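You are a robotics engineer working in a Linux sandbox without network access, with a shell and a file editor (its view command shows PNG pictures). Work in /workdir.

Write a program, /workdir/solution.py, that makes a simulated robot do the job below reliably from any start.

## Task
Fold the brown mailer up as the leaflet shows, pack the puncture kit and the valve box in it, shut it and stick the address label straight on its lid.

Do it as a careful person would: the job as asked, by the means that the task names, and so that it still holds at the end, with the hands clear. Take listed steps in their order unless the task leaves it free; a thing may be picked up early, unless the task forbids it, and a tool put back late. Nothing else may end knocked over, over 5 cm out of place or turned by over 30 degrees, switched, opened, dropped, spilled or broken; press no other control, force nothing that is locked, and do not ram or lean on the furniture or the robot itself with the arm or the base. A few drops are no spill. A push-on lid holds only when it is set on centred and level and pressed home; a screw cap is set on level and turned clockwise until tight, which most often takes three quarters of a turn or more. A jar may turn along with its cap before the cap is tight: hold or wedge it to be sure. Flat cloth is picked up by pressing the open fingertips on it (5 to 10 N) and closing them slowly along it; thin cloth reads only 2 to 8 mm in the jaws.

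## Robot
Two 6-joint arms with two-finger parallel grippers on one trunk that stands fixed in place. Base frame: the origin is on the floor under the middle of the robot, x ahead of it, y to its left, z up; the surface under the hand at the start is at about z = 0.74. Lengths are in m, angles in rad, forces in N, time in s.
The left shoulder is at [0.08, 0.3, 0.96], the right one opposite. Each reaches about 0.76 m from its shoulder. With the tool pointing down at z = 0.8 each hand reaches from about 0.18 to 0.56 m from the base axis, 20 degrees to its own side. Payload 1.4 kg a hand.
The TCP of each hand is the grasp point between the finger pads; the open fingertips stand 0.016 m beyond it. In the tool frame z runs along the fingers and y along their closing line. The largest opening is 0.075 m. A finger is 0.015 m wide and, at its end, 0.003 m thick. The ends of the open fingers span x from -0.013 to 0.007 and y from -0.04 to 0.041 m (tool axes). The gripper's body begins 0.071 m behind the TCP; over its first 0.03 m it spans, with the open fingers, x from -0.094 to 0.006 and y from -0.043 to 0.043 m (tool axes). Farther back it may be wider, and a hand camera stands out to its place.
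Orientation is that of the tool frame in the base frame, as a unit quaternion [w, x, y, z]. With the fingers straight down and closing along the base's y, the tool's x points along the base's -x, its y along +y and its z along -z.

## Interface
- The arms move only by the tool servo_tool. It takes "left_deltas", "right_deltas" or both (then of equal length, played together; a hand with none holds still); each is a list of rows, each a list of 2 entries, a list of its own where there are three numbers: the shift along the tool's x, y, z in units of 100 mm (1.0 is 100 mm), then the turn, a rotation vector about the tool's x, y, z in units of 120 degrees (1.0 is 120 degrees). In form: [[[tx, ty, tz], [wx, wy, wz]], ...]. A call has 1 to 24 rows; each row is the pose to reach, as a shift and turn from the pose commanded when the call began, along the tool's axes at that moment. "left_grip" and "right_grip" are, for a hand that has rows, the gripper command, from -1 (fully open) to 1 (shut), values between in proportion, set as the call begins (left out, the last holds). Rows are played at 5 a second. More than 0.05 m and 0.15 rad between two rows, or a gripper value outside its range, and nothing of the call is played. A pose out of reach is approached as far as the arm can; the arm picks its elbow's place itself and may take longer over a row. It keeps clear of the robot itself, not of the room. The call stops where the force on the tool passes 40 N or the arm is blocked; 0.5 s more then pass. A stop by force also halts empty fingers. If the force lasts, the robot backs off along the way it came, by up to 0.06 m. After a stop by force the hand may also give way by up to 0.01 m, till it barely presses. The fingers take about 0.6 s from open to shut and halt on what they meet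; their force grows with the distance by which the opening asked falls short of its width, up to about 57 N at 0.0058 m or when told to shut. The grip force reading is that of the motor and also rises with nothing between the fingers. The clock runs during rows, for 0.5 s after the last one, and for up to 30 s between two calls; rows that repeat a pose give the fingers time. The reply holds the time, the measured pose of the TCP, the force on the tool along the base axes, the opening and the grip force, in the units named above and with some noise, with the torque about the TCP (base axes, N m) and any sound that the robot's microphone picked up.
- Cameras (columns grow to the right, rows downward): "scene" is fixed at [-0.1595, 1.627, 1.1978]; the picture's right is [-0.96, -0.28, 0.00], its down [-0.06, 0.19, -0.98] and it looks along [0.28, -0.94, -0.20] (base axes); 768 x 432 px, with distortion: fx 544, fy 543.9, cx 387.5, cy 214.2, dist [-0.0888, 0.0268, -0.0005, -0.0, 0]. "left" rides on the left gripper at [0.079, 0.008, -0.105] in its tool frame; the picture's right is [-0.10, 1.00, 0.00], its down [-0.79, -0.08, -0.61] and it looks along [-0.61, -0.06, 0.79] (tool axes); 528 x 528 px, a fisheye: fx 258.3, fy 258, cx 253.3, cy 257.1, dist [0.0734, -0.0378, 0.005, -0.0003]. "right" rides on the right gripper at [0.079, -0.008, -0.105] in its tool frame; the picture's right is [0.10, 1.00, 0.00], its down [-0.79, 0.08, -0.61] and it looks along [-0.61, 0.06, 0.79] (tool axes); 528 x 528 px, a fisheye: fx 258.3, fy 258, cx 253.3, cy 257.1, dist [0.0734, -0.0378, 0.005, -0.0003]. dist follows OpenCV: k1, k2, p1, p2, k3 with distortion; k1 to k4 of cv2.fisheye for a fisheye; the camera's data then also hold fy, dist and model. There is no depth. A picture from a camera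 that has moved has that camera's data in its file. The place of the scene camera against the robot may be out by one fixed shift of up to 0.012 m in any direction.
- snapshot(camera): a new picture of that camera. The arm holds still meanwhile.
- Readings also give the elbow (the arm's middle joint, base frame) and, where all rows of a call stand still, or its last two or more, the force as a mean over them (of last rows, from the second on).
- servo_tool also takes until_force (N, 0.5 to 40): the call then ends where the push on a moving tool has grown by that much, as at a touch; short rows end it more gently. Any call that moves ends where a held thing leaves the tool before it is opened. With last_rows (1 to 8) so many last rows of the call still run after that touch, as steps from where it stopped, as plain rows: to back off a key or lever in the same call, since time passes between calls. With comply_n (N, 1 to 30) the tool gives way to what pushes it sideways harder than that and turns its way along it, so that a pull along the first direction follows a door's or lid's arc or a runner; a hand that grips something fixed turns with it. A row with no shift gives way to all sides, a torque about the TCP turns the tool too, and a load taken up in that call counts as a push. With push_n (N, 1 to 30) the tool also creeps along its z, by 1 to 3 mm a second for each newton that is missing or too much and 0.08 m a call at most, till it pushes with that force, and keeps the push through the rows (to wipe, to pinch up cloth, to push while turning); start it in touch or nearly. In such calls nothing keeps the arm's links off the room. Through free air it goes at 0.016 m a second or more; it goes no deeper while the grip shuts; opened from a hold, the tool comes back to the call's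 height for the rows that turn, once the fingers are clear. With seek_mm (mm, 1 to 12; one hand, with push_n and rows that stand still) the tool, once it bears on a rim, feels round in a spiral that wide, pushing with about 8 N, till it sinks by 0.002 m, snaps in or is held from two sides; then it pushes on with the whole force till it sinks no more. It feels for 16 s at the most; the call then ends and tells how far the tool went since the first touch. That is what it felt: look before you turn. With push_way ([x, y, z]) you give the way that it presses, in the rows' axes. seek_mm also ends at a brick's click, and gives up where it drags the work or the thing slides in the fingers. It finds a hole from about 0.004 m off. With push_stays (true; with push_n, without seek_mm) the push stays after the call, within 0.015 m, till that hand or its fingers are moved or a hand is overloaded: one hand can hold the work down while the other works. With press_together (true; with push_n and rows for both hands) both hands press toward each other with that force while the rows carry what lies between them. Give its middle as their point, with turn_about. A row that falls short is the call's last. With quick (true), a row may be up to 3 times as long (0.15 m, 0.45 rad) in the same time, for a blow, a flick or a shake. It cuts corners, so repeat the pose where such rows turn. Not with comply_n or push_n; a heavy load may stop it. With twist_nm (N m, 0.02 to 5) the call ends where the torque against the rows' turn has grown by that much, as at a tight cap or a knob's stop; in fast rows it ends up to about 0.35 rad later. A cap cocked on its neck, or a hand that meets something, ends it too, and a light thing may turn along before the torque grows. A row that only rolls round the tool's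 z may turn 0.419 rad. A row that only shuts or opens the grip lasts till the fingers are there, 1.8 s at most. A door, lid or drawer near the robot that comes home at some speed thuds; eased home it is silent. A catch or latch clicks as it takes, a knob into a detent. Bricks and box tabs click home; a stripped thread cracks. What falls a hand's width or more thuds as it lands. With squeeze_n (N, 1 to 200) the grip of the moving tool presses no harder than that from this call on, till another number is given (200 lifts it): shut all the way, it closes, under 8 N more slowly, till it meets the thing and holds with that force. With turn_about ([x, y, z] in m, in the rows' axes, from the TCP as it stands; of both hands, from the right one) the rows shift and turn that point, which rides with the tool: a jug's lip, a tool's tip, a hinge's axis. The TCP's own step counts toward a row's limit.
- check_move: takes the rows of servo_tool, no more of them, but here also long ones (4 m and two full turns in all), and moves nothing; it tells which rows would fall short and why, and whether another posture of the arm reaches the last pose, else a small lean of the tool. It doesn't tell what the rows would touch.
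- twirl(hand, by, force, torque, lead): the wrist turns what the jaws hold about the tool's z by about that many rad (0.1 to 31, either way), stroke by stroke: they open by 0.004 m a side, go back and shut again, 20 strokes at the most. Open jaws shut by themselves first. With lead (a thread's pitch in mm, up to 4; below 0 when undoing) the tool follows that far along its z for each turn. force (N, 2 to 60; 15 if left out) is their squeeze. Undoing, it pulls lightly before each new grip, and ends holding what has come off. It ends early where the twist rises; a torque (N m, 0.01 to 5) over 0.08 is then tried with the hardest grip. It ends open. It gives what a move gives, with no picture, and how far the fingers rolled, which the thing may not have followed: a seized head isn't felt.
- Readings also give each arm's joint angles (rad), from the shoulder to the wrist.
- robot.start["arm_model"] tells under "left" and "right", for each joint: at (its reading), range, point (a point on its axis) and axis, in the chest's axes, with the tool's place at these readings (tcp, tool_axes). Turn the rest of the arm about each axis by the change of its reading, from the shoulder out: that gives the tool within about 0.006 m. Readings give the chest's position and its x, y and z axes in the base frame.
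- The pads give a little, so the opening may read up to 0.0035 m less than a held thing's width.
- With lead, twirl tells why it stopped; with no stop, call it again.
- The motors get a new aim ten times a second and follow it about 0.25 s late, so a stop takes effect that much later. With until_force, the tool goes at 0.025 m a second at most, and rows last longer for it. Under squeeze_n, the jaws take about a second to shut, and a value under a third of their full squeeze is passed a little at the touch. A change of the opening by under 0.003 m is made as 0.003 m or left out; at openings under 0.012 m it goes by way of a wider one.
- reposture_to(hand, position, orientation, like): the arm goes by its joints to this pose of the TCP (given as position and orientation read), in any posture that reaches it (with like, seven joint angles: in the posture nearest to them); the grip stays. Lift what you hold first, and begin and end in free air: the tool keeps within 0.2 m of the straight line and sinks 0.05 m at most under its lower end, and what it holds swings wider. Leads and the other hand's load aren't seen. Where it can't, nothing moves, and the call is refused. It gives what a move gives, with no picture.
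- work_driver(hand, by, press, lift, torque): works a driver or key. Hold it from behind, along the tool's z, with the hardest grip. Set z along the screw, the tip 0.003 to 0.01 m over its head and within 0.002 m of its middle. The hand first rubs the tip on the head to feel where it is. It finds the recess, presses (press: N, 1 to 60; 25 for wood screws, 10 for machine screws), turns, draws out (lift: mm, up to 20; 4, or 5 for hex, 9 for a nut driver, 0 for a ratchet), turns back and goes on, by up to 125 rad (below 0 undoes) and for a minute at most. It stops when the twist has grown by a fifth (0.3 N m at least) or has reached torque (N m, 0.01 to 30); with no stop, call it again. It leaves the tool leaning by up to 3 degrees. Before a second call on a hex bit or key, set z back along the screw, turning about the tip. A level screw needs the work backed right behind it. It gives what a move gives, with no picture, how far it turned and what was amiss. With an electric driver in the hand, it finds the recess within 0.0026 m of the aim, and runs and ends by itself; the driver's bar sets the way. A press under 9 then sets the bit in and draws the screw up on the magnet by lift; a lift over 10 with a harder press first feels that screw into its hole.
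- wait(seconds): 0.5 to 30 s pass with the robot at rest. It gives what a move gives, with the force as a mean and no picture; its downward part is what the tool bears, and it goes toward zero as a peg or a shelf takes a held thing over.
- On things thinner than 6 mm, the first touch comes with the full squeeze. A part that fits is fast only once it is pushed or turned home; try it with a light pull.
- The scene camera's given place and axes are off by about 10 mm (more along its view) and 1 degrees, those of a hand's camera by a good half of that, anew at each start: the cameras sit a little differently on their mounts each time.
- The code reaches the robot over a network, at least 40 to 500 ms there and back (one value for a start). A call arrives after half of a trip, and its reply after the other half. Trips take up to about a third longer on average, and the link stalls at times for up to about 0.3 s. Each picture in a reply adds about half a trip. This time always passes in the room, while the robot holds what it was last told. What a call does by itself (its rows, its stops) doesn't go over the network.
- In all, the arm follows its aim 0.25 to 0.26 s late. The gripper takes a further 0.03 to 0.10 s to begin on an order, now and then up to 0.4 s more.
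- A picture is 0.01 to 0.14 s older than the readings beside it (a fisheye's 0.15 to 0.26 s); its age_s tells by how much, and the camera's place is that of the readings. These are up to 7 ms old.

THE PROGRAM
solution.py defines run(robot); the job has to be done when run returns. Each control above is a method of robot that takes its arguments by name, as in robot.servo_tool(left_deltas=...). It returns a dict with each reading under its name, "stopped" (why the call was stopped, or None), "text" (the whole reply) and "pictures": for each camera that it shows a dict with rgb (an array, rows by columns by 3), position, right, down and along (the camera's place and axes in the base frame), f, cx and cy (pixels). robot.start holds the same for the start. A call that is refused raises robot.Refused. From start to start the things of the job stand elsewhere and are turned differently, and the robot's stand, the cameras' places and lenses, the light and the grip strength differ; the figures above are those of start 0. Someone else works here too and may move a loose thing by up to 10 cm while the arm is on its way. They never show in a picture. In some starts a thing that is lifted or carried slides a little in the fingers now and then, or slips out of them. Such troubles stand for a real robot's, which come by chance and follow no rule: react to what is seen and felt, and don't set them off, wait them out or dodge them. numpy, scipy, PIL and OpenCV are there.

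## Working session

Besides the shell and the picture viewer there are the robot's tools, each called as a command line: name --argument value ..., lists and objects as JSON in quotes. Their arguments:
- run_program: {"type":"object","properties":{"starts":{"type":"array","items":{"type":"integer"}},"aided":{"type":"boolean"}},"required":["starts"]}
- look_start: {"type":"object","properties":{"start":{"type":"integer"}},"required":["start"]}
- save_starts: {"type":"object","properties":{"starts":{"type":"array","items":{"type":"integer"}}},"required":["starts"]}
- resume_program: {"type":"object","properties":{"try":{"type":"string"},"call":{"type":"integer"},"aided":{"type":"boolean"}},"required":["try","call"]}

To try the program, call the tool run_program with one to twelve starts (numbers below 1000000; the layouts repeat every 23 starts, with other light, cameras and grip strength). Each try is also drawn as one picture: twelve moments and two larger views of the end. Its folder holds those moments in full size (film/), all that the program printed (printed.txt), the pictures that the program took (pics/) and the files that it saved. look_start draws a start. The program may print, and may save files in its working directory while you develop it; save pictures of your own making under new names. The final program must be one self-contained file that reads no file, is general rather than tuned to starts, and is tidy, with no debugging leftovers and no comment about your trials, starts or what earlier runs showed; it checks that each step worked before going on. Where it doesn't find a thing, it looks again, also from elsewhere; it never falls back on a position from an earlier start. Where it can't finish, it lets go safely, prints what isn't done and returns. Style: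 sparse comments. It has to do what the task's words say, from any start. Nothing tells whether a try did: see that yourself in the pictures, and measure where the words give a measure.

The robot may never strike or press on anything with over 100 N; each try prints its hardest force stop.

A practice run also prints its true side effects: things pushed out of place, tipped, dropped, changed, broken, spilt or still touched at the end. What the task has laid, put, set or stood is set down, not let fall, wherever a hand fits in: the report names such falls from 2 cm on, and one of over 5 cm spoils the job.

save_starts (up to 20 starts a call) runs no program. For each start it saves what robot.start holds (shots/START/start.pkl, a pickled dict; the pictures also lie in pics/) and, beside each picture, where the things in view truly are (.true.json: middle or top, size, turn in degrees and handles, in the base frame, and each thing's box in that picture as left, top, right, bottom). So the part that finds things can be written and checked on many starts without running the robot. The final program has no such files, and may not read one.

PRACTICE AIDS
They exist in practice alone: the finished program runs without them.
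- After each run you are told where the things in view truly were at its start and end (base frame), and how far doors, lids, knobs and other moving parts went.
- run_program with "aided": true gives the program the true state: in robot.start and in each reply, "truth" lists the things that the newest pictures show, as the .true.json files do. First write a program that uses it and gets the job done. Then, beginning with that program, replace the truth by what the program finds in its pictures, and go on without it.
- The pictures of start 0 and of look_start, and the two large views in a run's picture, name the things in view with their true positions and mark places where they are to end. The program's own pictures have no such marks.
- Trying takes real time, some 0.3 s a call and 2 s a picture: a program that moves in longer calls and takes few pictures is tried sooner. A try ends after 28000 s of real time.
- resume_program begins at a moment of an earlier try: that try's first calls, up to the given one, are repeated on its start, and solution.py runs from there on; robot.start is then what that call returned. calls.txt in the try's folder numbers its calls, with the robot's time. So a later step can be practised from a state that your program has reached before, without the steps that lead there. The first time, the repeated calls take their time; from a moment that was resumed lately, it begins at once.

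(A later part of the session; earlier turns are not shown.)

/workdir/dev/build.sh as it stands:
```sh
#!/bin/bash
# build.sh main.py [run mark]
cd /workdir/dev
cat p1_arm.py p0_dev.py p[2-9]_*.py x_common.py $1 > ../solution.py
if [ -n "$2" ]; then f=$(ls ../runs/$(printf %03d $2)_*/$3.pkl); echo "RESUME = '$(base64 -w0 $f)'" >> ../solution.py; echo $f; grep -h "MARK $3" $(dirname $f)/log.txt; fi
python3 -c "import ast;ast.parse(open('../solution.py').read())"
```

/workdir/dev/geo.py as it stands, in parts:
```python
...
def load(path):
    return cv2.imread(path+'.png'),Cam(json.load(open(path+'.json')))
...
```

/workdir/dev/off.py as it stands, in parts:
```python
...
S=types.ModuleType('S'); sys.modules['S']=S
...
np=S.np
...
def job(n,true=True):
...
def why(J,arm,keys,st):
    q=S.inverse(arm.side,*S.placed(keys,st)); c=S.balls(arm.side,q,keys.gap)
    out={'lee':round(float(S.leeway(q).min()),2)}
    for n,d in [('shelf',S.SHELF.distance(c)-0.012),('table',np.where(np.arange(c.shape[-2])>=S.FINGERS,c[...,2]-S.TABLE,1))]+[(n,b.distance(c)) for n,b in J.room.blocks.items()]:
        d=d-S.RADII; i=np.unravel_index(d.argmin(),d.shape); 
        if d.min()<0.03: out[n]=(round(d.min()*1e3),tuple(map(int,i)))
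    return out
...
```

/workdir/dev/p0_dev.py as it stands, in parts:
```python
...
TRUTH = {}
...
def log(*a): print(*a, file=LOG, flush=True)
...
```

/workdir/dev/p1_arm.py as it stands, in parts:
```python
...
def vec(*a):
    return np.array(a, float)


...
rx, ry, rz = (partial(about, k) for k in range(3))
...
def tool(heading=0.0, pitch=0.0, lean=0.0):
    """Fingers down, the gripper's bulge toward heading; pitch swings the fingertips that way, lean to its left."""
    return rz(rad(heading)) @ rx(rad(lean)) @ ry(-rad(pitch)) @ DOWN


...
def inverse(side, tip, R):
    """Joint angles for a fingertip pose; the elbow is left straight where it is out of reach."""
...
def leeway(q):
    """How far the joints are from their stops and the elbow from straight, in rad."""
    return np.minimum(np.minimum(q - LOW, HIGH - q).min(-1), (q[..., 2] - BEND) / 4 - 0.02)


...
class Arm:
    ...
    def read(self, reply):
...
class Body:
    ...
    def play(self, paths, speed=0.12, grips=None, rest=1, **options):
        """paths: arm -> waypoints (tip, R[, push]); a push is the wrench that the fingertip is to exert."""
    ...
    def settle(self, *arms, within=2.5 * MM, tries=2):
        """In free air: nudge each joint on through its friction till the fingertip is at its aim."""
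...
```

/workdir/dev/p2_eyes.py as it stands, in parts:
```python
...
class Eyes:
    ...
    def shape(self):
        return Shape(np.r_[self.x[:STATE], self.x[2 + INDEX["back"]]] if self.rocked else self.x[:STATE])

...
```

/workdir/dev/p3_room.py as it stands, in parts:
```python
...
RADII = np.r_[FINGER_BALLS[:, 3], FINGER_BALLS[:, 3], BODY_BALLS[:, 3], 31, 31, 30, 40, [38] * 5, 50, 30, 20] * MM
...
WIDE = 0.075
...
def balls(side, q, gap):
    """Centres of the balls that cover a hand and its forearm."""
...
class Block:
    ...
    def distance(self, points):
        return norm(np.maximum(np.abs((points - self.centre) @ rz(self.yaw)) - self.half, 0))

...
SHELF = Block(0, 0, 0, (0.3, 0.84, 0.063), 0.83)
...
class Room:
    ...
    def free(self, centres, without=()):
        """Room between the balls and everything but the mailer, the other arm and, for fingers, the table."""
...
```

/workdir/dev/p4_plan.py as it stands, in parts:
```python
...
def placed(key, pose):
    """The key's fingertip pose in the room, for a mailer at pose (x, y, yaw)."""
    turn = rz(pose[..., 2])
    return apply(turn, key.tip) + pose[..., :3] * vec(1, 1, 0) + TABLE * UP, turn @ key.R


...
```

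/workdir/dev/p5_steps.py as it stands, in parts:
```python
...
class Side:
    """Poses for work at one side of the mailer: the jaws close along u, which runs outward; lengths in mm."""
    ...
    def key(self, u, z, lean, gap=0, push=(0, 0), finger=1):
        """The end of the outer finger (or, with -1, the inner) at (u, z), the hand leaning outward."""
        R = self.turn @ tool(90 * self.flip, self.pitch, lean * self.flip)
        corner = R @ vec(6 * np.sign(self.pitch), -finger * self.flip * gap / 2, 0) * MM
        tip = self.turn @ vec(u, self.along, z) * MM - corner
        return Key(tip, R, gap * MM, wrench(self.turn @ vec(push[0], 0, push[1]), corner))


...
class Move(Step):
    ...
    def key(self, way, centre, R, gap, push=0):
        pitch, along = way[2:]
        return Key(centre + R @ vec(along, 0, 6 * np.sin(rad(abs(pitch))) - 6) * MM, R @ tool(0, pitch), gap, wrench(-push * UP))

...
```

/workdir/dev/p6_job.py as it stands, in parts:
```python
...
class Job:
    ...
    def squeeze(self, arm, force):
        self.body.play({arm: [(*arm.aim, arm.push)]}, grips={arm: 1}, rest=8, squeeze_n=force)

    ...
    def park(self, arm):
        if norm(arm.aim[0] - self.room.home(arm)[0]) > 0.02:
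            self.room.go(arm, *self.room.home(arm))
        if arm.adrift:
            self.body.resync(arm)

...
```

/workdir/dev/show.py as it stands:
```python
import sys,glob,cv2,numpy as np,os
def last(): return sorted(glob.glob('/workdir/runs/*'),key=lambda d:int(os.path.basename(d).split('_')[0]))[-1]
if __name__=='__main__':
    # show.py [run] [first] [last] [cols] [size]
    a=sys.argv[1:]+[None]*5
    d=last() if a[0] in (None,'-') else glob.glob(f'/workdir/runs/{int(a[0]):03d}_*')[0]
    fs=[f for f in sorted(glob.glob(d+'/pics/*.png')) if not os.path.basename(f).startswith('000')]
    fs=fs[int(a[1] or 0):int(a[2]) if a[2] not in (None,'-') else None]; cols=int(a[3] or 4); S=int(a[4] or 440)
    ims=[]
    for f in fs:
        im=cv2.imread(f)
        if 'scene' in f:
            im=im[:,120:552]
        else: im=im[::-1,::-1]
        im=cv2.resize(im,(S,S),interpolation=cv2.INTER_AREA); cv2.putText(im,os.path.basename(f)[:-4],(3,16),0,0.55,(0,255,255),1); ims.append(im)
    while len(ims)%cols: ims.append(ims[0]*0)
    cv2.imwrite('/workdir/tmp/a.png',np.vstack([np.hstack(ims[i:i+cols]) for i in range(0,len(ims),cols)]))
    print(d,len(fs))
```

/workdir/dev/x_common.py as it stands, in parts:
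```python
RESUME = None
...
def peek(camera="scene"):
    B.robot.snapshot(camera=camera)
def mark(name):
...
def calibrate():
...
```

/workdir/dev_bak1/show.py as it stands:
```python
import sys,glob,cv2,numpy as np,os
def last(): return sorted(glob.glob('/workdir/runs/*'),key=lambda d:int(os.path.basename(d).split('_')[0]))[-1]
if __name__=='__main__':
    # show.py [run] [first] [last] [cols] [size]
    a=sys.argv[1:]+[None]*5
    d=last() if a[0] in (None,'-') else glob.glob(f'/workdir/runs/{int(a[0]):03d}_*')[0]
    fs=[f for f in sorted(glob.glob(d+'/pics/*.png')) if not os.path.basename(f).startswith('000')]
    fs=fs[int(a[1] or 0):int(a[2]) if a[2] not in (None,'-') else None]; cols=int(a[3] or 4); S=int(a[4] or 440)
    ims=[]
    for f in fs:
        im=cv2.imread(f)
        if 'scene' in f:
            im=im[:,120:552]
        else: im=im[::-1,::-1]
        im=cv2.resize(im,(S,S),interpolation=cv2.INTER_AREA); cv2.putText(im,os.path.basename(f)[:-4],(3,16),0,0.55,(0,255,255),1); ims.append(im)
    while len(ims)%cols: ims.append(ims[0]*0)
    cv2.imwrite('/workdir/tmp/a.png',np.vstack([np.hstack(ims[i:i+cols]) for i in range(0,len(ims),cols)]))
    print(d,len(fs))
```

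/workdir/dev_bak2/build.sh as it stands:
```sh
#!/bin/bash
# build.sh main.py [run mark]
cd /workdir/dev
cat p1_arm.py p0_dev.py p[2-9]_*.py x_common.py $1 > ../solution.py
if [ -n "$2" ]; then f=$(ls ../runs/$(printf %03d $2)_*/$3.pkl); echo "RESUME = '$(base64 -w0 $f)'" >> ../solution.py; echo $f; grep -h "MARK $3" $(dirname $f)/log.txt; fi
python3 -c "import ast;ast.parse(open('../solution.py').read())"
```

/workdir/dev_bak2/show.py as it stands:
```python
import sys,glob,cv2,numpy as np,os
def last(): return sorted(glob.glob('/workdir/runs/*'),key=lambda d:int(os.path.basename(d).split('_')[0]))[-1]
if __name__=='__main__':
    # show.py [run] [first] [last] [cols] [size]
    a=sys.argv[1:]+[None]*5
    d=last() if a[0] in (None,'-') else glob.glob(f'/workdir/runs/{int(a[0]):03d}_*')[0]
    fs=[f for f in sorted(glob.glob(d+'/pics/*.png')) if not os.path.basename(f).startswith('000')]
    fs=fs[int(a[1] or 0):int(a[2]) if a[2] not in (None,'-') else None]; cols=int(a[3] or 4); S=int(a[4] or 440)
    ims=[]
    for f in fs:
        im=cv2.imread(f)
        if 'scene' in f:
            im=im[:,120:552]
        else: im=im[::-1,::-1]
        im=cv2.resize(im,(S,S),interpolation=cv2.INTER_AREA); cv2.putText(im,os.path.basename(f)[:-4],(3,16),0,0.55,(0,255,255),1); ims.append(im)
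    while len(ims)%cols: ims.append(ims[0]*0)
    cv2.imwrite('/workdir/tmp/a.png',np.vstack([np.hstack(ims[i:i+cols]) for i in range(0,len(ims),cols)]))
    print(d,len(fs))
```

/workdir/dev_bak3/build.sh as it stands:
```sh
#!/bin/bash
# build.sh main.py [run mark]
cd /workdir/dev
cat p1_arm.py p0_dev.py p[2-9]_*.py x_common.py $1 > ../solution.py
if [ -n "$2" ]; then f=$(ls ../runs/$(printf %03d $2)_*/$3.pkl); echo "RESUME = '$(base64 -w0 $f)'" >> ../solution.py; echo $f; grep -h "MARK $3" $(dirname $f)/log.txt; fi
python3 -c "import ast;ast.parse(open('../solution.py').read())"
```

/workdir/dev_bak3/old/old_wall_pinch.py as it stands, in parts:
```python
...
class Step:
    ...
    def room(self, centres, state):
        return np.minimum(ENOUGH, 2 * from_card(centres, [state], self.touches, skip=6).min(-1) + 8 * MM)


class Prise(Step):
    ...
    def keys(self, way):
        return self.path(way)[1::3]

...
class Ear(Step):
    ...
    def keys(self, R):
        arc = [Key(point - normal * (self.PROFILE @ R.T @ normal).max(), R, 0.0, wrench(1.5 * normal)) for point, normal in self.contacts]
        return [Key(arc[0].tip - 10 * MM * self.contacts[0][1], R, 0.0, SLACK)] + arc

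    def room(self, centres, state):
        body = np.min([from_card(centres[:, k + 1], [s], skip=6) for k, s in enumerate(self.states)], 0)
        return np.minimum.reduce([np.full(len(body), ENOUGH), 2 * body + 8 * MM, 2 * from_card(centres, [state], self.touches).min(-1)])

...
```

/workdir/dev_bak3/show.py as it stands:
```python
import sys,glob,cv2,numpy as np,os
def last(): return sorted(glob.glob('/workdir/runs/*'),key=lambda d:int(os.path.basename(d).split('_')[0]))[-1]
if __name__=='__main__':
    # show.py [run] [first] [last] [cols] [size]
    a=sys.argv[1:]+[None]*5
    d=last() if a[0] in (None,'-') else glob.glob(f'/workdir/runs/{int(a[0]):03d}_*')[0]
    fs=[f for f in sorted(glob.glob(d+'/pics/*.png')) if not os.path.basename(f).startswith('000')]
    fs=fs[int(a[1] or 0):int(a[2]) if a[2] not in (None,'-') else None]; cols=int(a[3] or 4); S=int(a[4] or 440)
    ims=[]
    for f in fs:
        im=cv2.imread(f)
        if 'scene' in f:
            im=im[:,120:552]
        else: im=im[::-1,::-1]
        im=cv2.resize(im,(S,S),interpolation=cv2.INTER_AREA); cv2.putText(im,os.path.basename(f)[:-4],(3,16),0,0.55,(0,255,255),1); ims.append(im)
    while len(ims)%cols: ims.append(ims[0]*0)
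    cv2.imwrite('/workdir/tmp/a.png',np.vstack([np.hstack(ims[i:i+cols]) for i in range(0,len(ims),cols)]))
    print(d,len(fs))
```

```bash
cd /workdir; ls runs | head -20; ls pics | head -40; ls runs/00[1-4]*/pics | head -60
```

```text
002_start1
003_start0
004_start0
005_start1
006_start10
006_start4
007_start6
008_start6
009_start6
010_start6
011_start6
012_start6
013_start6
014_start6
015_start6
016_start6
017_start13
018_start13
019_start13
020_start13
runs/002_start1/pics:
000_left.json
000_left.png
000_right.json
000_right.png
000_scene.json
000_scene.png

runs/003_start0/pics:
000_left.json
000_left.png
000_right.json
000_right.png
000_scene.json
000_scene.png
002_right.json
002_right.png
004_right.json
004_right.png
007_right.json
007_right.png
011_right.json
011_right.png
012_left.json
012_left.png

runs/004_start0/pics:
000_left.json
000_left.png
000_right.json
000_right.png
000_scene.json
000_scene.png
004_right.json
004_right.png
006_right.json
006_right.png
008_right.json
008_right.png
011_right.json
011_right.png
013_right.json
013_right.png
015_right.json
015_right.png
```

```bash
cd /workdir/dev; python3 show.py 4 0 - 3 520
```

```text
/workdir/runs/004_start0 6
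```

View /workdir/tmp/a.png

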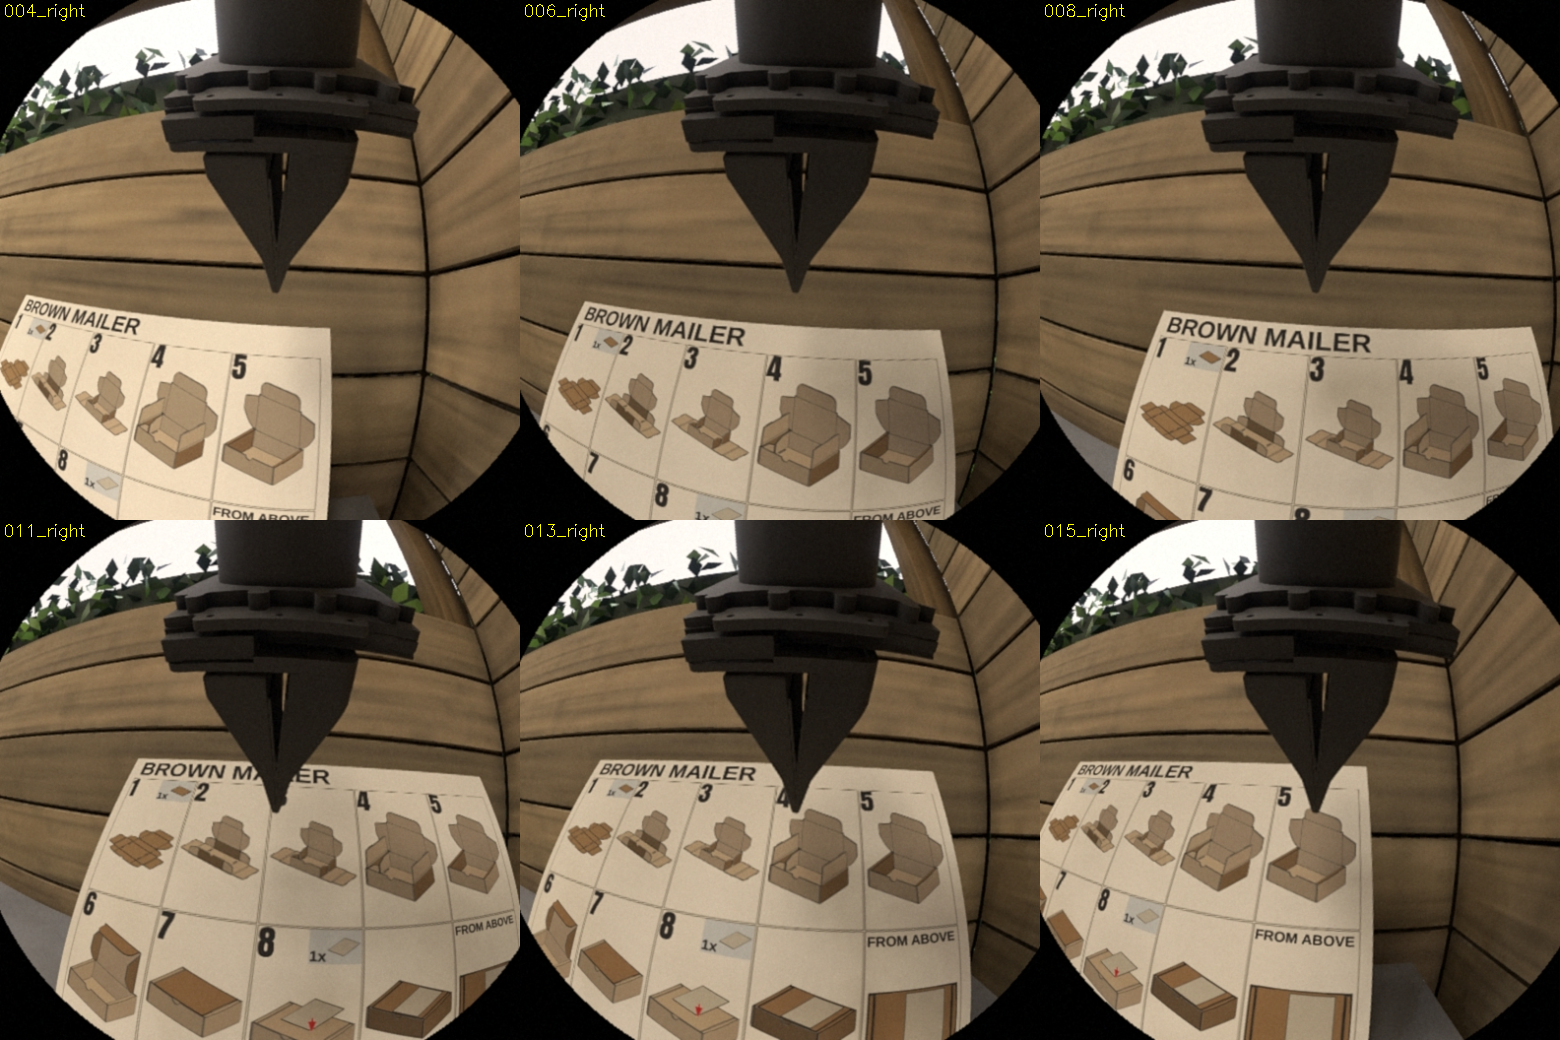

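```bash
cd /workdir; cat > tmp/t2.py <<'E'
import json,glob,cv2,numpy as np
ims=[]
for n in range(20):
    for f in sorted(glob.glob(f'shots/{n}/pics/*.true.json')):
        d=json.load(open(f)); d=d if isinstance(d,list) else d['things']
        for t in d:
            if 'leaflet' in t['name']:
                b=[v for k,v in t.items() if 'box' in k][0]
                print(n,f.split('/')[-1],b,t['centre'],t.get('yaw'),t.get('size'))
E
python3 tmp/t2.py; python3 - <<'E'
import cv2,numpy as np
ims=[cv2.resize(cv2.imread(f'/workdir/shots/{n}/pics/000_scene.png'),(384,216),interpolation=cv2.INTER_AREA) for n in range(20)]
for n,im in enumerate(ims): cv2.putText(im,str(n),(3,16),0,0.6,(0,255,255),2)
cv2.imwrite('/workdir/tmp/a.png',np.vstack([np.hstack(ims[i:i+4]) for i in range(0,20,4)]))
E
```

```text
(no output)
```

View /workdir/tmp/a.png

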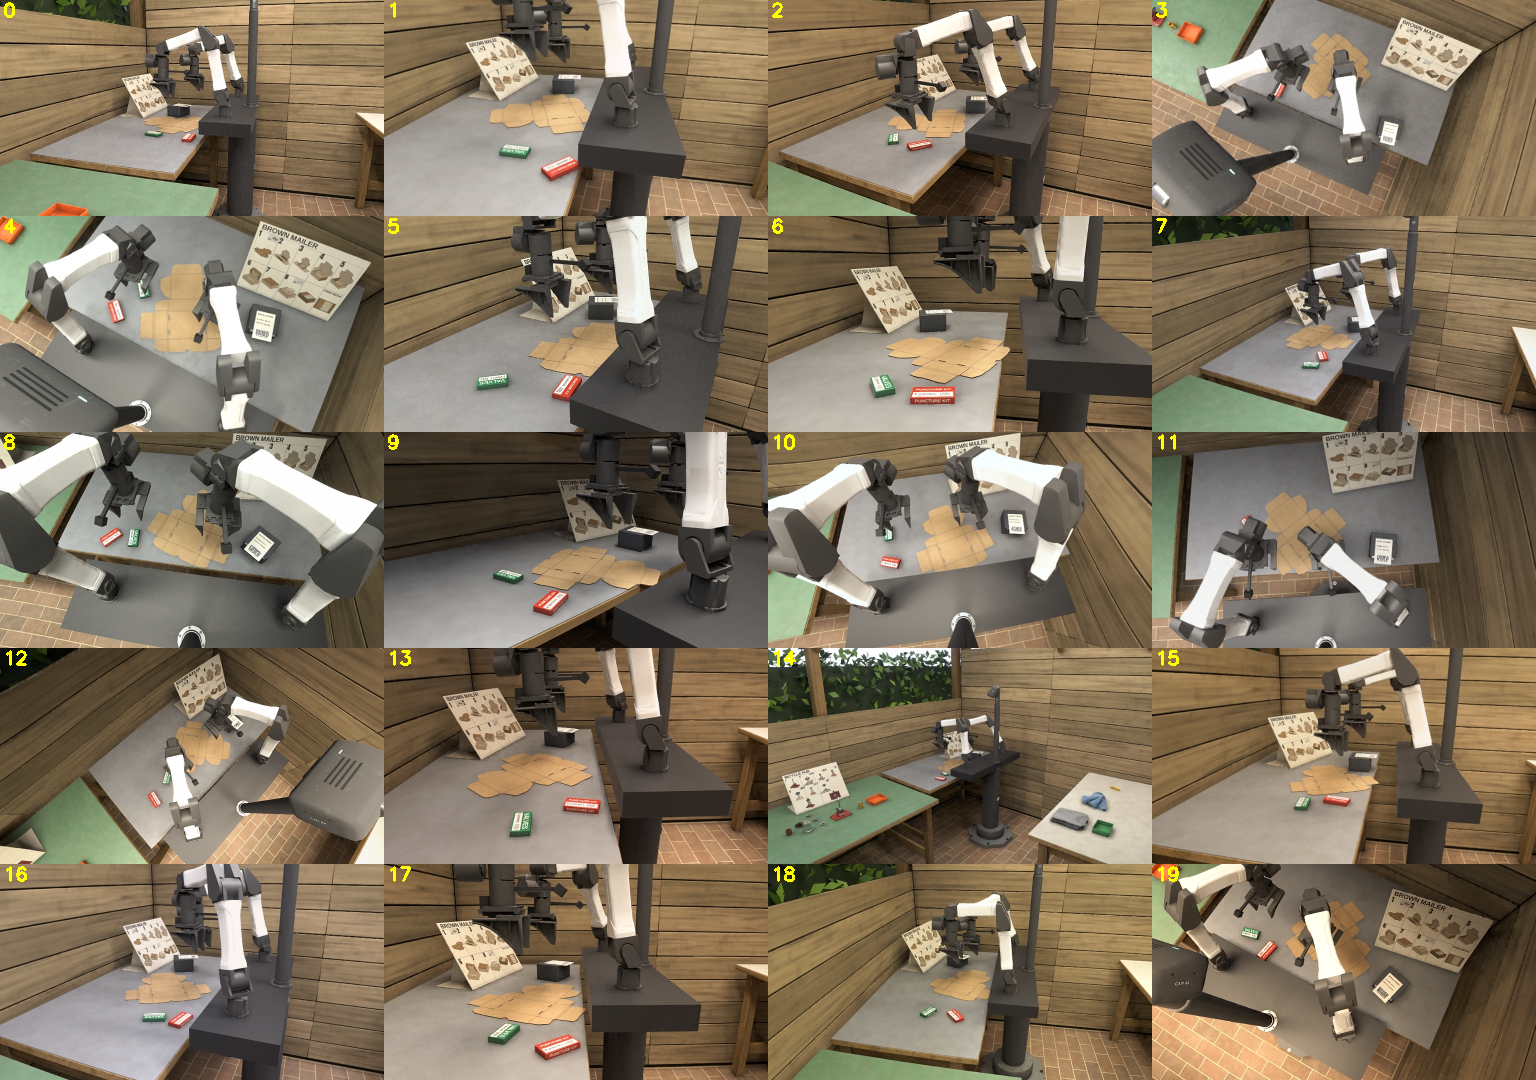

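```bash
cd /workdir; python3 - <<'E'
import cv2,numpy as np
C={3:(450,30,680,190),4:(460,0,750,210),11:(330,0,600,130),19:(430,40,700,230),12:(330,0,480,140),13:(100,70,300,230)}
ims=[]
for n,(a,b,c,d) in C.items():
    im=cv2.imread(f'/workdir/shots/{n}/pics/000_scene.png')[b:d,a:c]; s=min(620/im.shape[1],460/im.shape[0])
    im=cv2.resize(im,None,fx=s,fy=s,interpolation=cv2.INTER_CUBIC); o=np.zeros((461,621,3),np.uint8); o[:im.shape[0],:im.shape[1]]=im; cv2.putText(o,str(n),(3,20),0,0.7,(0,255,255),2); ims.append(o)
cv2.imwrite('/workdir/tmp/a.png',np.vstack([np.hstack(ims[i:i+3]) for i in range(0,6,3)]))
E
```

```text
(no output)
```

View /workdir/tmp/a.png

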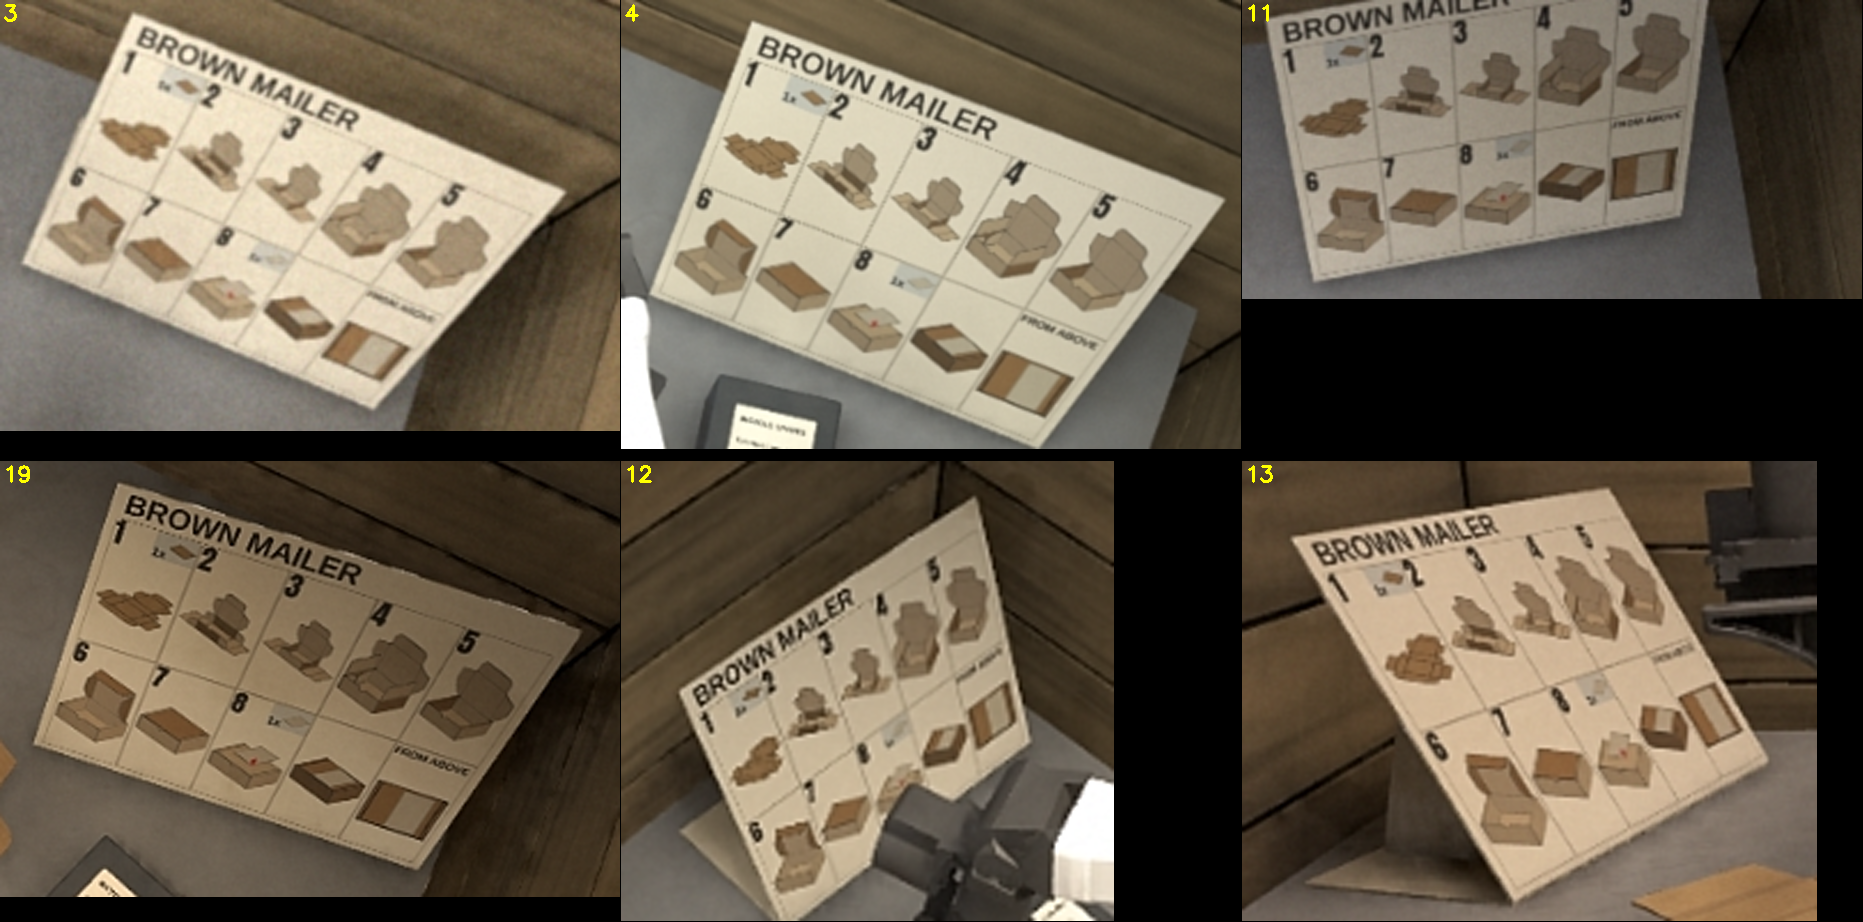

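```bash
cd /workdir; python3 - <<'E'
import cv2,numpy as np
C=[(6,'scene',(270,160,400,250)),(9,'scene',(440,170,570,260)),(17,'scene',(280,170,410,260)),(1,'scene',(300,120,430,210)),(4,'scene',(470,170,600,260)),(8,'scene',(440,180,570,270))]
ims=[]
for n,cam,(a,b,c,d) in C:
    im=cv2.imread(f'/workdir/shots/{n}/pics/000_{cam}.png')[b:d,a:c]; s=min(520/im.shape[1],360/im.shape[0])
    im=cv2.resize(im,None,fx=s,fy=s,interpolation=cv2.INTER_CUBIC); o=np.zeros((361,521,3),np.uint8); o[:im.shape[0],:im.shape[1]]=im; cv2.putText(o,str(n),(3,20),0,0.7,(0,255,255),2); ims.append(o)
cv2.imwrite('/workdir/tmp/a.png',np.vstack([np.hstack(ims[i:i+3]) for i in range(0,6,3)]))
import json
d=json.load(open('/workdir/shots/4/pics/000_scene.true.json')); print([t for t in (d if isinstance(d,list) else d['things']) if 'label' in t['name']])
E
```

```text
[{'name': 'address label', 'centre': [0.462, -0.26, 0.815], 'size': [0.076, 0.114, 0.0], 'yaw': -76.0, 'tilt': 0, 'foot_top_z': [0.814, 0.816], 'box': [504, 189, 551, 252]}]
```

View /workdir/tmp/a.png

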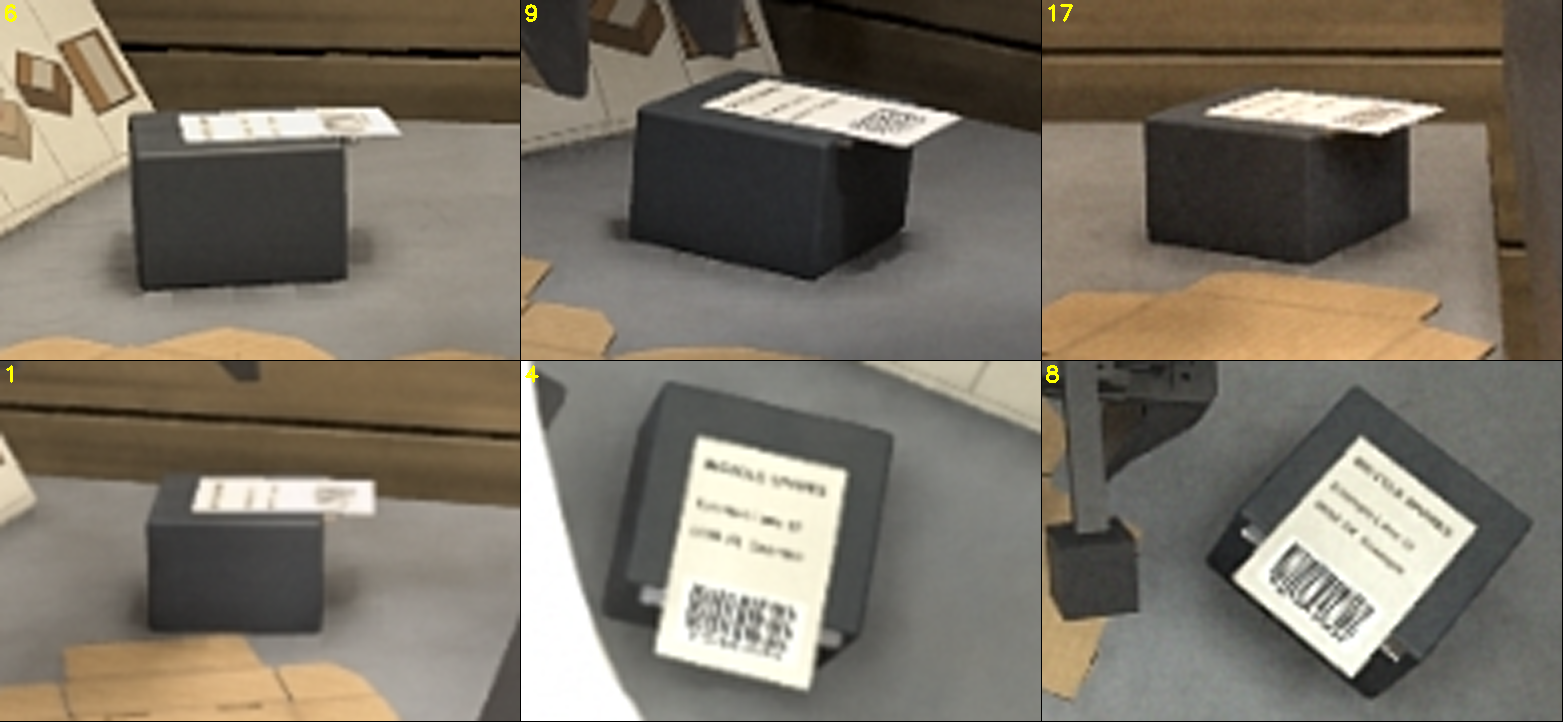

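```bash
cd /workdir; cat > tmp/t2.py <<'E'
exec(open('/workdir/dev/off.py').read())
from itertools import product
rad=np.radians
def grasp(beta,psi,flip):
    # label frame: +y far end; pad plane tilted by beta (held end up)
    z=S.vec(np.sin(rad(psi)),np.cos(rad(psi)),0); y=S.vec(0,0,flip); R=np.array([np.cross(y,z),y,z]).T
    return S.rx(-rad(beta))@R
B=(0,15,30,45,60); P=(-90,-70,-45,-20,0,20,45,70,90)
def table(J,c,yaw,blocks=True):
    out=[]
    for arm in J.body.arms:
        for beta in B:
            row=[]
            for psi in P:
                best=-99
                for flip in (1,-1):
                    R=grasp(beta,psi,flip); tip=S.vec(-28*np.sin(rad(psi)),-47,0)*1e-3
                    Rw=S.rz(yaw)@R; tw=c+S.rz(yaw)@tip
                    q=S.inverse(arm.side,tw,Rw); cs=S.balls(arm.side,q,0.02)
                    d=np.minimum(S.SHELF.distance(cs)-0.02,cs[:,2]-S.TABLE)
                    if blocks: d=np.minimum(d,np.where(np.arange(len(cs))%13<3,1,J.room.blocks['feeder'].distance(cs)+0.012))
                    best=max(best,min(0.1*S.leeway(q),(d-S.RADII).min()))
                row.append(best)
            out.append(row)
    return np.array(out).reshape(2,len(B),len(P))*1e3
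allr=[]
for n in range(20):
    J,T=job(n); t=T['address label']; r=table(J,np.array(t['centre']),rad(t['yaw'])); allr.append(r)
    print(n,t['centre'][:2],t['yaw'],'L',[int(x) for x in r[0].max(1)],'R',[(int(x.max()),P[x.argmax()]) for x in r[1]])
allr=np.array(allr); print((allr>8).sum(0))
for p in ((0.41,0.08),(0.45,0.0),(0.45,-0.1)):
    print(p); print(np.round(table(J,S.vec(p[0],p[1]-0.018,0.81),rad(-90),False)).astype(int))
E
python3 tmp/t2.py
```

```text
0 [0.428, -0.119] -107.0 L [6, 14, 33, 39, 35] R [(-28, 0), (23, 20), (43, 0), (40, 0), (37, 0)]
1 [0.356, -0.282] -78.0 L [-1, -1, -4, -2, 25] R [(-23, -45), (-2, -70), (-6, -45), (20, -45), (33, -20)]
2 [0.329, -0.149] -68.0 L [-35, -41, -40, -22, 5] R [(-23, -90), (3, -70), (-1, -70), (18, -45), (30, -20)]
3 [0.249, -0.425] -81.0 L [-30, -41, -42, -40, -36] R [(-24, -45), (1, -45), (4, -45), (16, -45), (17, -45)]
4 [0.462, -0.26] -76.0 L [22, 26, 25, 23, 21] R [(-22, -45), (21, 45), (39, -20), (38, 0), (37, 0)]
5 [0.409, -0.286] -63.0 L [6, 6, -4, 11, 11] R [(-24, -45), (22, -20), (39, -20), (40, 0), (37, 0)]
6 [0.512, -0.208] -69.0 L [21, 27, 26, 25, 22] R [(-2, -45), (29, -20), (43, 0), (40, 0), (37, 0)]
7 [0.298, -0.217] -65.0 L [-30, -41, -41, -35, -18] R [(-24, -90), (4, -70), (-8, -70), (0, -45), (20, -20)]
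8 [0.325, -0.232] -127.0 L [11, 18, 24, 32, 29] R [(-27, 0), (-19, 45), (-17, 45), (3, 20), (33, 20)]
9 [0.525, -0.194] -80.0 L [28, 32, 32, 30, 26] R [(-7, 45), (26, -45), (43, 0), (40, 0), (37, 0)]
10 [0.356, -0.334] -101.0 L [16, 17, 15, 22, 22] R [(-23, -70), (3, 70), (-6, 70), (20, 45), (33, 20)]
11 [0.335, -0.277] -100.0 L [6, 6, 7, 7, 25] R [(-23, -90), (-7, 70), (-3, -90), (8, 45), (33, 20)]
12 [0.369, -0.426] -92.0 L [7, 13, 7, 15, 13] R [(-23, 70), (10, -45), (17, -45), (28, 0), (37, 0)]
13 [0.316, -0.325] -114.0 L [16, 17, 22, 21, 24] R [(-24, 45), (-9, 70), (-14, 70), (11, 45), (28, 20)]
14 [0.37, -0.273] -68.0 L [-7, -8, -4, -2, 21] R [(-23, 90), (10, -45), (23, -45), (28, -20), (37, 0)]
15 [0.325, -0.212] -91.0 L [-2, -4, -6, -13, 8] R [(-24, -90), (-12, -90), (-3, -90), (-3, 45), (22, 20)]
16 [0.511, -0.396] -62.0 L [-17, -15, -2, -2, -2] R [(-3, -20), (41, 0), (43, 0), (40, 0), (36, 0)]
17 [0.271, -0.234] -117.0 L [6, 6, -4, 2, 16] R [(-27, -90), (-31, 70), (-27, 70), (-6, 45), (17, 45)]
18 [0.432, -0.251] -115.0 L [17, 37, 35, 32, 28] R [(-23, -90), (21, 20), (43, 0), (40, 0), (37, 0)]
19 [0.317, -0.369] -106.0 L [16, 17, 7, 15, 18] R [(-23, 70), (4, 70), (-7, 70), (2, 45), (27, 20)]
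[[[ 0  0  0  0  1  3  4  7  8]
  [ 0  0  0  0  1  3  5  8  9]
  [ 0  0  0  1  2  3  6  8  0]
  [ 0  0  0  1  2  3  8 10  0]
  [ 0  0  0  0  1  5 14 13  0]]

 [[ 0  0  0  0  0  0  0  0  0]
  [ 0  0  5  4  1  4  3  0  0]
  [ 0  2  6  6  7  5  4  4  0]
  [ 0  2 11 10  9  8  8  5  0]
  [ 0  6 15 16 15 16 14  7  0]]]
(0.41, 0.08)
[[[-111 -109  -56  -30  -52  -72  -85  -50  -23]
  [-111 -100  -18    4  -48  -54  -53  -24  -26]
  [-109  -90  -26   26    5   -8   -8    5  -29]
  [-108  -83  -17   35   46   45   28   18  -33]
  [-107  -79  -24   32   43   52   40   14  -42]]

 [[ -12  -35  -50  -48  -51  -71 -110 -113 -115]
  [ -14  -20  -26  -35  -36   11  -80 -105 -115]
  [ -17   -4    9    1    5   13  -59  -96 -113]
  [ -30   13   30   45   33   10  -49  -89 -112]
  [ -31   14   51   41   28   -4  -46  -84 -111]]]
(0.45, 0.0)
[[[-114 -112 -109   -2  -19  -32  -51  -27   -3]
  [-114 -103  -71   22   -9   -8  -21   -9   -5]
  [-113  -93  -49   23   39   17   15   10  -10]
  [-111  -86  -41   19   37   47   54   20  -24]
  [-110  -82  -40   13   31   42   50   14  -31]]

 [[  -6  -31  -58  -45  -19    0 -103 -111 -113]
  [  -8  -10  -27  -21  -12   23  -42 -102 -113]
  [ -11   10   11   14   36   30  -45  -91 -112]
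  [ -28   20   46   50   41   26  -37  -84 -110]
  [ -31   14   53   46   36   21  -38  -80 -109]]]
(0.45, -0.1)
[[[-117 -116 -113 -109  -20  -20  -22  -11   11]
  [-117 -106  -80  -20   -2    4    2    3    7]
  [-115  -97  -57   -2   26   25   19   11  -10]
  [-114  -90  -48   -2   21   36   46   20  -16]
  [-113  -85  -45   -2   13   31   43   14  -31]]

 [[ -29  -33  -68  -83  -53  -23  -42  -95 -110]
  [ -24   11  -29  -40  -23   17   -7  -77 -111]
  [ -27   20   20    3   24   44   19  -69 -109]
  [ -31   20   46   41   51   40   20  -68 -107]
  [ -56   14   50   52   46   36    9  -74 -106]]]
```

```bash
cd /workdir/dev; cat > e16.py <<'E'
def lab():
    t = TRUTH["address label"]; turn, shift = J.offset
    return np.r_[(rz(turn) @ vec(*t["centre"]))[:2] + shift, rad(t["yaw"]) + turn]
def go(arm, pose, keys, speed=0.03, grip=None, **o):
    B.play({arm: [(*placed(k, pose), k.push @ rz(pose[2]).T) for k in keys]}, speed, {arm: 1 - 2 * keys[0].gap / WIDE if grip is None else grip}, **o)
def shots():
    peek(); peek("right"); peek("left"); log("   label", {k: v for k, v in TRUTH["address label"].items() if k not in ("name", "box")})
def main():
    if not RESUME: calibrate(); mark("cal")
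    arm, pose = B.right, lab()
    # left camera beside the label
    best = None
    for h, p, l, d in product(range(0, 360, 20), (0, 20, 40), (-40, -20, 0, 20, 40), (0.2, 0.24)):
        R = tool(h, p, l); look = R @ B.left.mount[1][:, 2]
        tip = vec(*pose[:2], 0.83) - rz(pose[2]) @ vec(0, 0.04, 0) - d * look - R @ B.left.mount[0]
        q = inverse(1, tip, R); c = balls(1, q, 0.075)
        if leeway(q) > 0.1 and (c[:, 2] - RADII).min() > 0.76 and J.room.free(c) > 0.03:
            s = look @ rz(pose[2])[:, 0]
            if best is None or s > best[0]: best = s, tip, R
    log(best)
    J.park(arm); J.room.go(B.left, *best[1:], 0.075)
    way = Side(-90, FLIP, 0, 0)
    k = lambda u, z, gap=30, lean=30: way.key(u, z, lean, gap)
    J.room.go(arm, *placed(k(68, 110), pose), 0.03); B.settle(arm); shots()
    go(arm, pose, [k(62, 85)]); B.settle(arm); shots()
    go(arm, pose, [k(54, 64)]); B.settle(arm); shots()
    mark("under")
    go(arm, pose, [k(46, 76)]); shots()
    go(arm, pose, [k(46, 77, 0)], grip=1 - 2 * 0.03 / WIDE) if 0 else None
    J.squeeze(arm, 15); shots()
    mark("held")
    for u, z in ((40, 95), (25, 125), (5, 160), (-10, 200), (-10, 230)):
        go(arm, pose, [k(u, z, 0)], grip=1); shots()
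    mark("up")
FLIP = 1
E
./build.sh e16.py; cat > /workdir/tmp/t2.py <<'E'
exec(open('/workdir/dev/off.py').read())
J,T=job(6); t=T['address label']; pose=np.r_[t['centre'][:2],np.radians(t['yaw'])]
for f in (1,-1):
    w=S.Side(-90,f,0,0); print(f,[why(J,J.body.right,w.key(u,z,30,30),pose) for u,z in ((68,110),(54,64),(-10,230))])
E
python3 /workdir/tmp/t2.py
```

```text
1 [{'lee': 0.45}, {'lee': 0.46, 'feeder': (-1, (0,))}, {'lee': 0.28}]
-1 [{'lee': 0.4}, {'lee': 0.4, 'feeder': (-1, (13,))}, {'lee': 0.31}]
```

run_program --starts '[6]' --aided true

```text
start 6: the program ran to its end; ended at 72 s after 63 calls; force stops 0; side effects: none; picture: runs/057_start6/film.png
truly, at the start (base frame, m): brown mailer middle [0.34, 0.121, 0.741], turned -109.0 degrees; puncture kit middle [0.359, 0.399, 0.748], turned -168.0 degrees; brown mailer inside top [0.344, 0.12, 0.743], turned -109.0 degrees; valve box middle [0.493, 0.376, 0.748], turned 126.0 degrees; address label middle [0.512, -0.208, 0.815], turned -69.0 degrees; brown mailer right outer wall middle [0.304, 0.016, 0.741], turned to 0.0 degrees (shut 90.0, open 0.0); brown mailer right wall top middle [0.294, -0.013, 0.741], turned to 0.0 degrees (shut 90.0, open 0.0); brown mailer right front ear middle [0.223, 0.048, 0.741], turned to -0.0 degrees (shut 90.0, open 0.0); brown mailer right inner wall middle [0.285, -0.042, 0.741], turned to 0.0 degrees (shut 90.0, open 0.0); brown mailer left front ear middle [0.292, 0.251, 0.741], turned to -0.0 degrees (shut 90.0, open 0.0); brown mailer right back ear middle [0.389, -0.009, 0.741], turned to 0.0 degrees (shut 90.0, open 0.0); brown mailer front wall middle [0.256, 0.15, 0.741], turned to 0.0 degrees (shut 90.0, open 0.0); brown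 mailer left wall top middle [0.386, 0.255, 0.741], turned to 0.0 degrees (shut 90.0, open 0.0); brown mailer left outer wall middle [0.376, 0.226, 0.741], turned to 0.0 degrees (shut 90.0, open 0.0); brown mailer left inner wall middle [0.396, 0.284, 0.741], turned to 0.0 degrees (shut 90.0, open 0.0); brown mailer back wall middle [0.425, 0.092, 0.741], turned to -0.0 degrees (shut 90.0, open 0.0)
truly, at the end (base frame, m): brown mailer middle [0.34, 0.121, 0.741], turned -109.0 degrees; puncture kit middle [0.359, 0.399, 0.748], turned -168.0 degrees; brown mailer inside top [0.344, 0.12, 0.743], turned -109.0 degrees; valve box middle [0.493, 0.376, 0.748], turned 126.0 degrees; address label middle [0.512, -0.208, 0.815], turned -69.0 degrees; label feeder middle [0.536, -0.198, 0.777], turned -69.0 degrees; brown mailer right lid wing middle [0.479, -0.024, 0.741], turned to 0.0 degrees (shut 90.0, open 0.0); brown mailer right back ear middle [0.389, -0.009, 0.741], turned to 0.0 degrees (shut 90.0, open 0.0); brown mailer right inner wall middle [0.285, -0.042, 0.741], turned to 0.0 degrees (shut 90.0, open 0.0); brown mailer right wall top middle [0.294, -0.013, 0.741], turned to 0.0 degrees (shut 90.0, open 0.0); brown mailer right outer wall middle [0.304, 0.016, 0.741], turned to 0.0 degrees (shut 90.0, open 0.0); brown mailer lid middle [0.507, 0.064, 0.741], turned to -0.0 degrees (shut 90.0, open 0.0); brown mailer back wall middle [0.425, 0.092, 0.741], turned to -0.0 degrees (shut 90.0, open 0.0); brown mailer tuck flap middle [0.586, 0.037, 0.741], turned to -0.0 degrees (shut 90.0, open 0.0); brown mailer right front ear middle [0.223, 0.048, 0.741], turned to -0.0 degrees (shut 90.0, open 0.0); brown mailer left lid wing middle [0.538, 0.151,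 0.741], turned to 0.0 degrees (shut 90.0, open 0.0)
truly, parts that move: brown mailer right outer wall turns from 90 (shut) to 0 (open) degrees: 0 at the start, 0 to 0 on the way, 0 at the end; brown mailer right wall top turns from 90 (shut) to 0 (open) degrees: 0 at the start, 0 to 0 on the way, 0 at the end; brown mailer right front ear turns from 90 (shut) to 0 (open) degrees: -0 at the start, -0 to -0 on the way, -0 at the end; brown mailer right inner wall turns from 90 (shut) to 0 (open) degrees: 0 at the start, 0 to 0 on the way, 0 at the end; brown mailer left front ear turns from 90 (shut) to 0 (open) degrees: -0 at the start, -0 to -0 on the way, -0 at the end; brown mailer right back ear turns from 90 (shut) to 0 (open) degrees: 0 at the start, 0 to 0 on the way, 0 at the end; brown mailer front wall turns from 90 (shut) to 0 (open) degrees: 0 at the start, 0 to 0 on the way, 0 at the end; brown mailer left wall top turns from 90 (shut) to 0 (open) degrees: 0 at the start, 0 to 0 on the way, 0 at the end
mark cal 19
mark under 35
mark held 43
mark up 63
```

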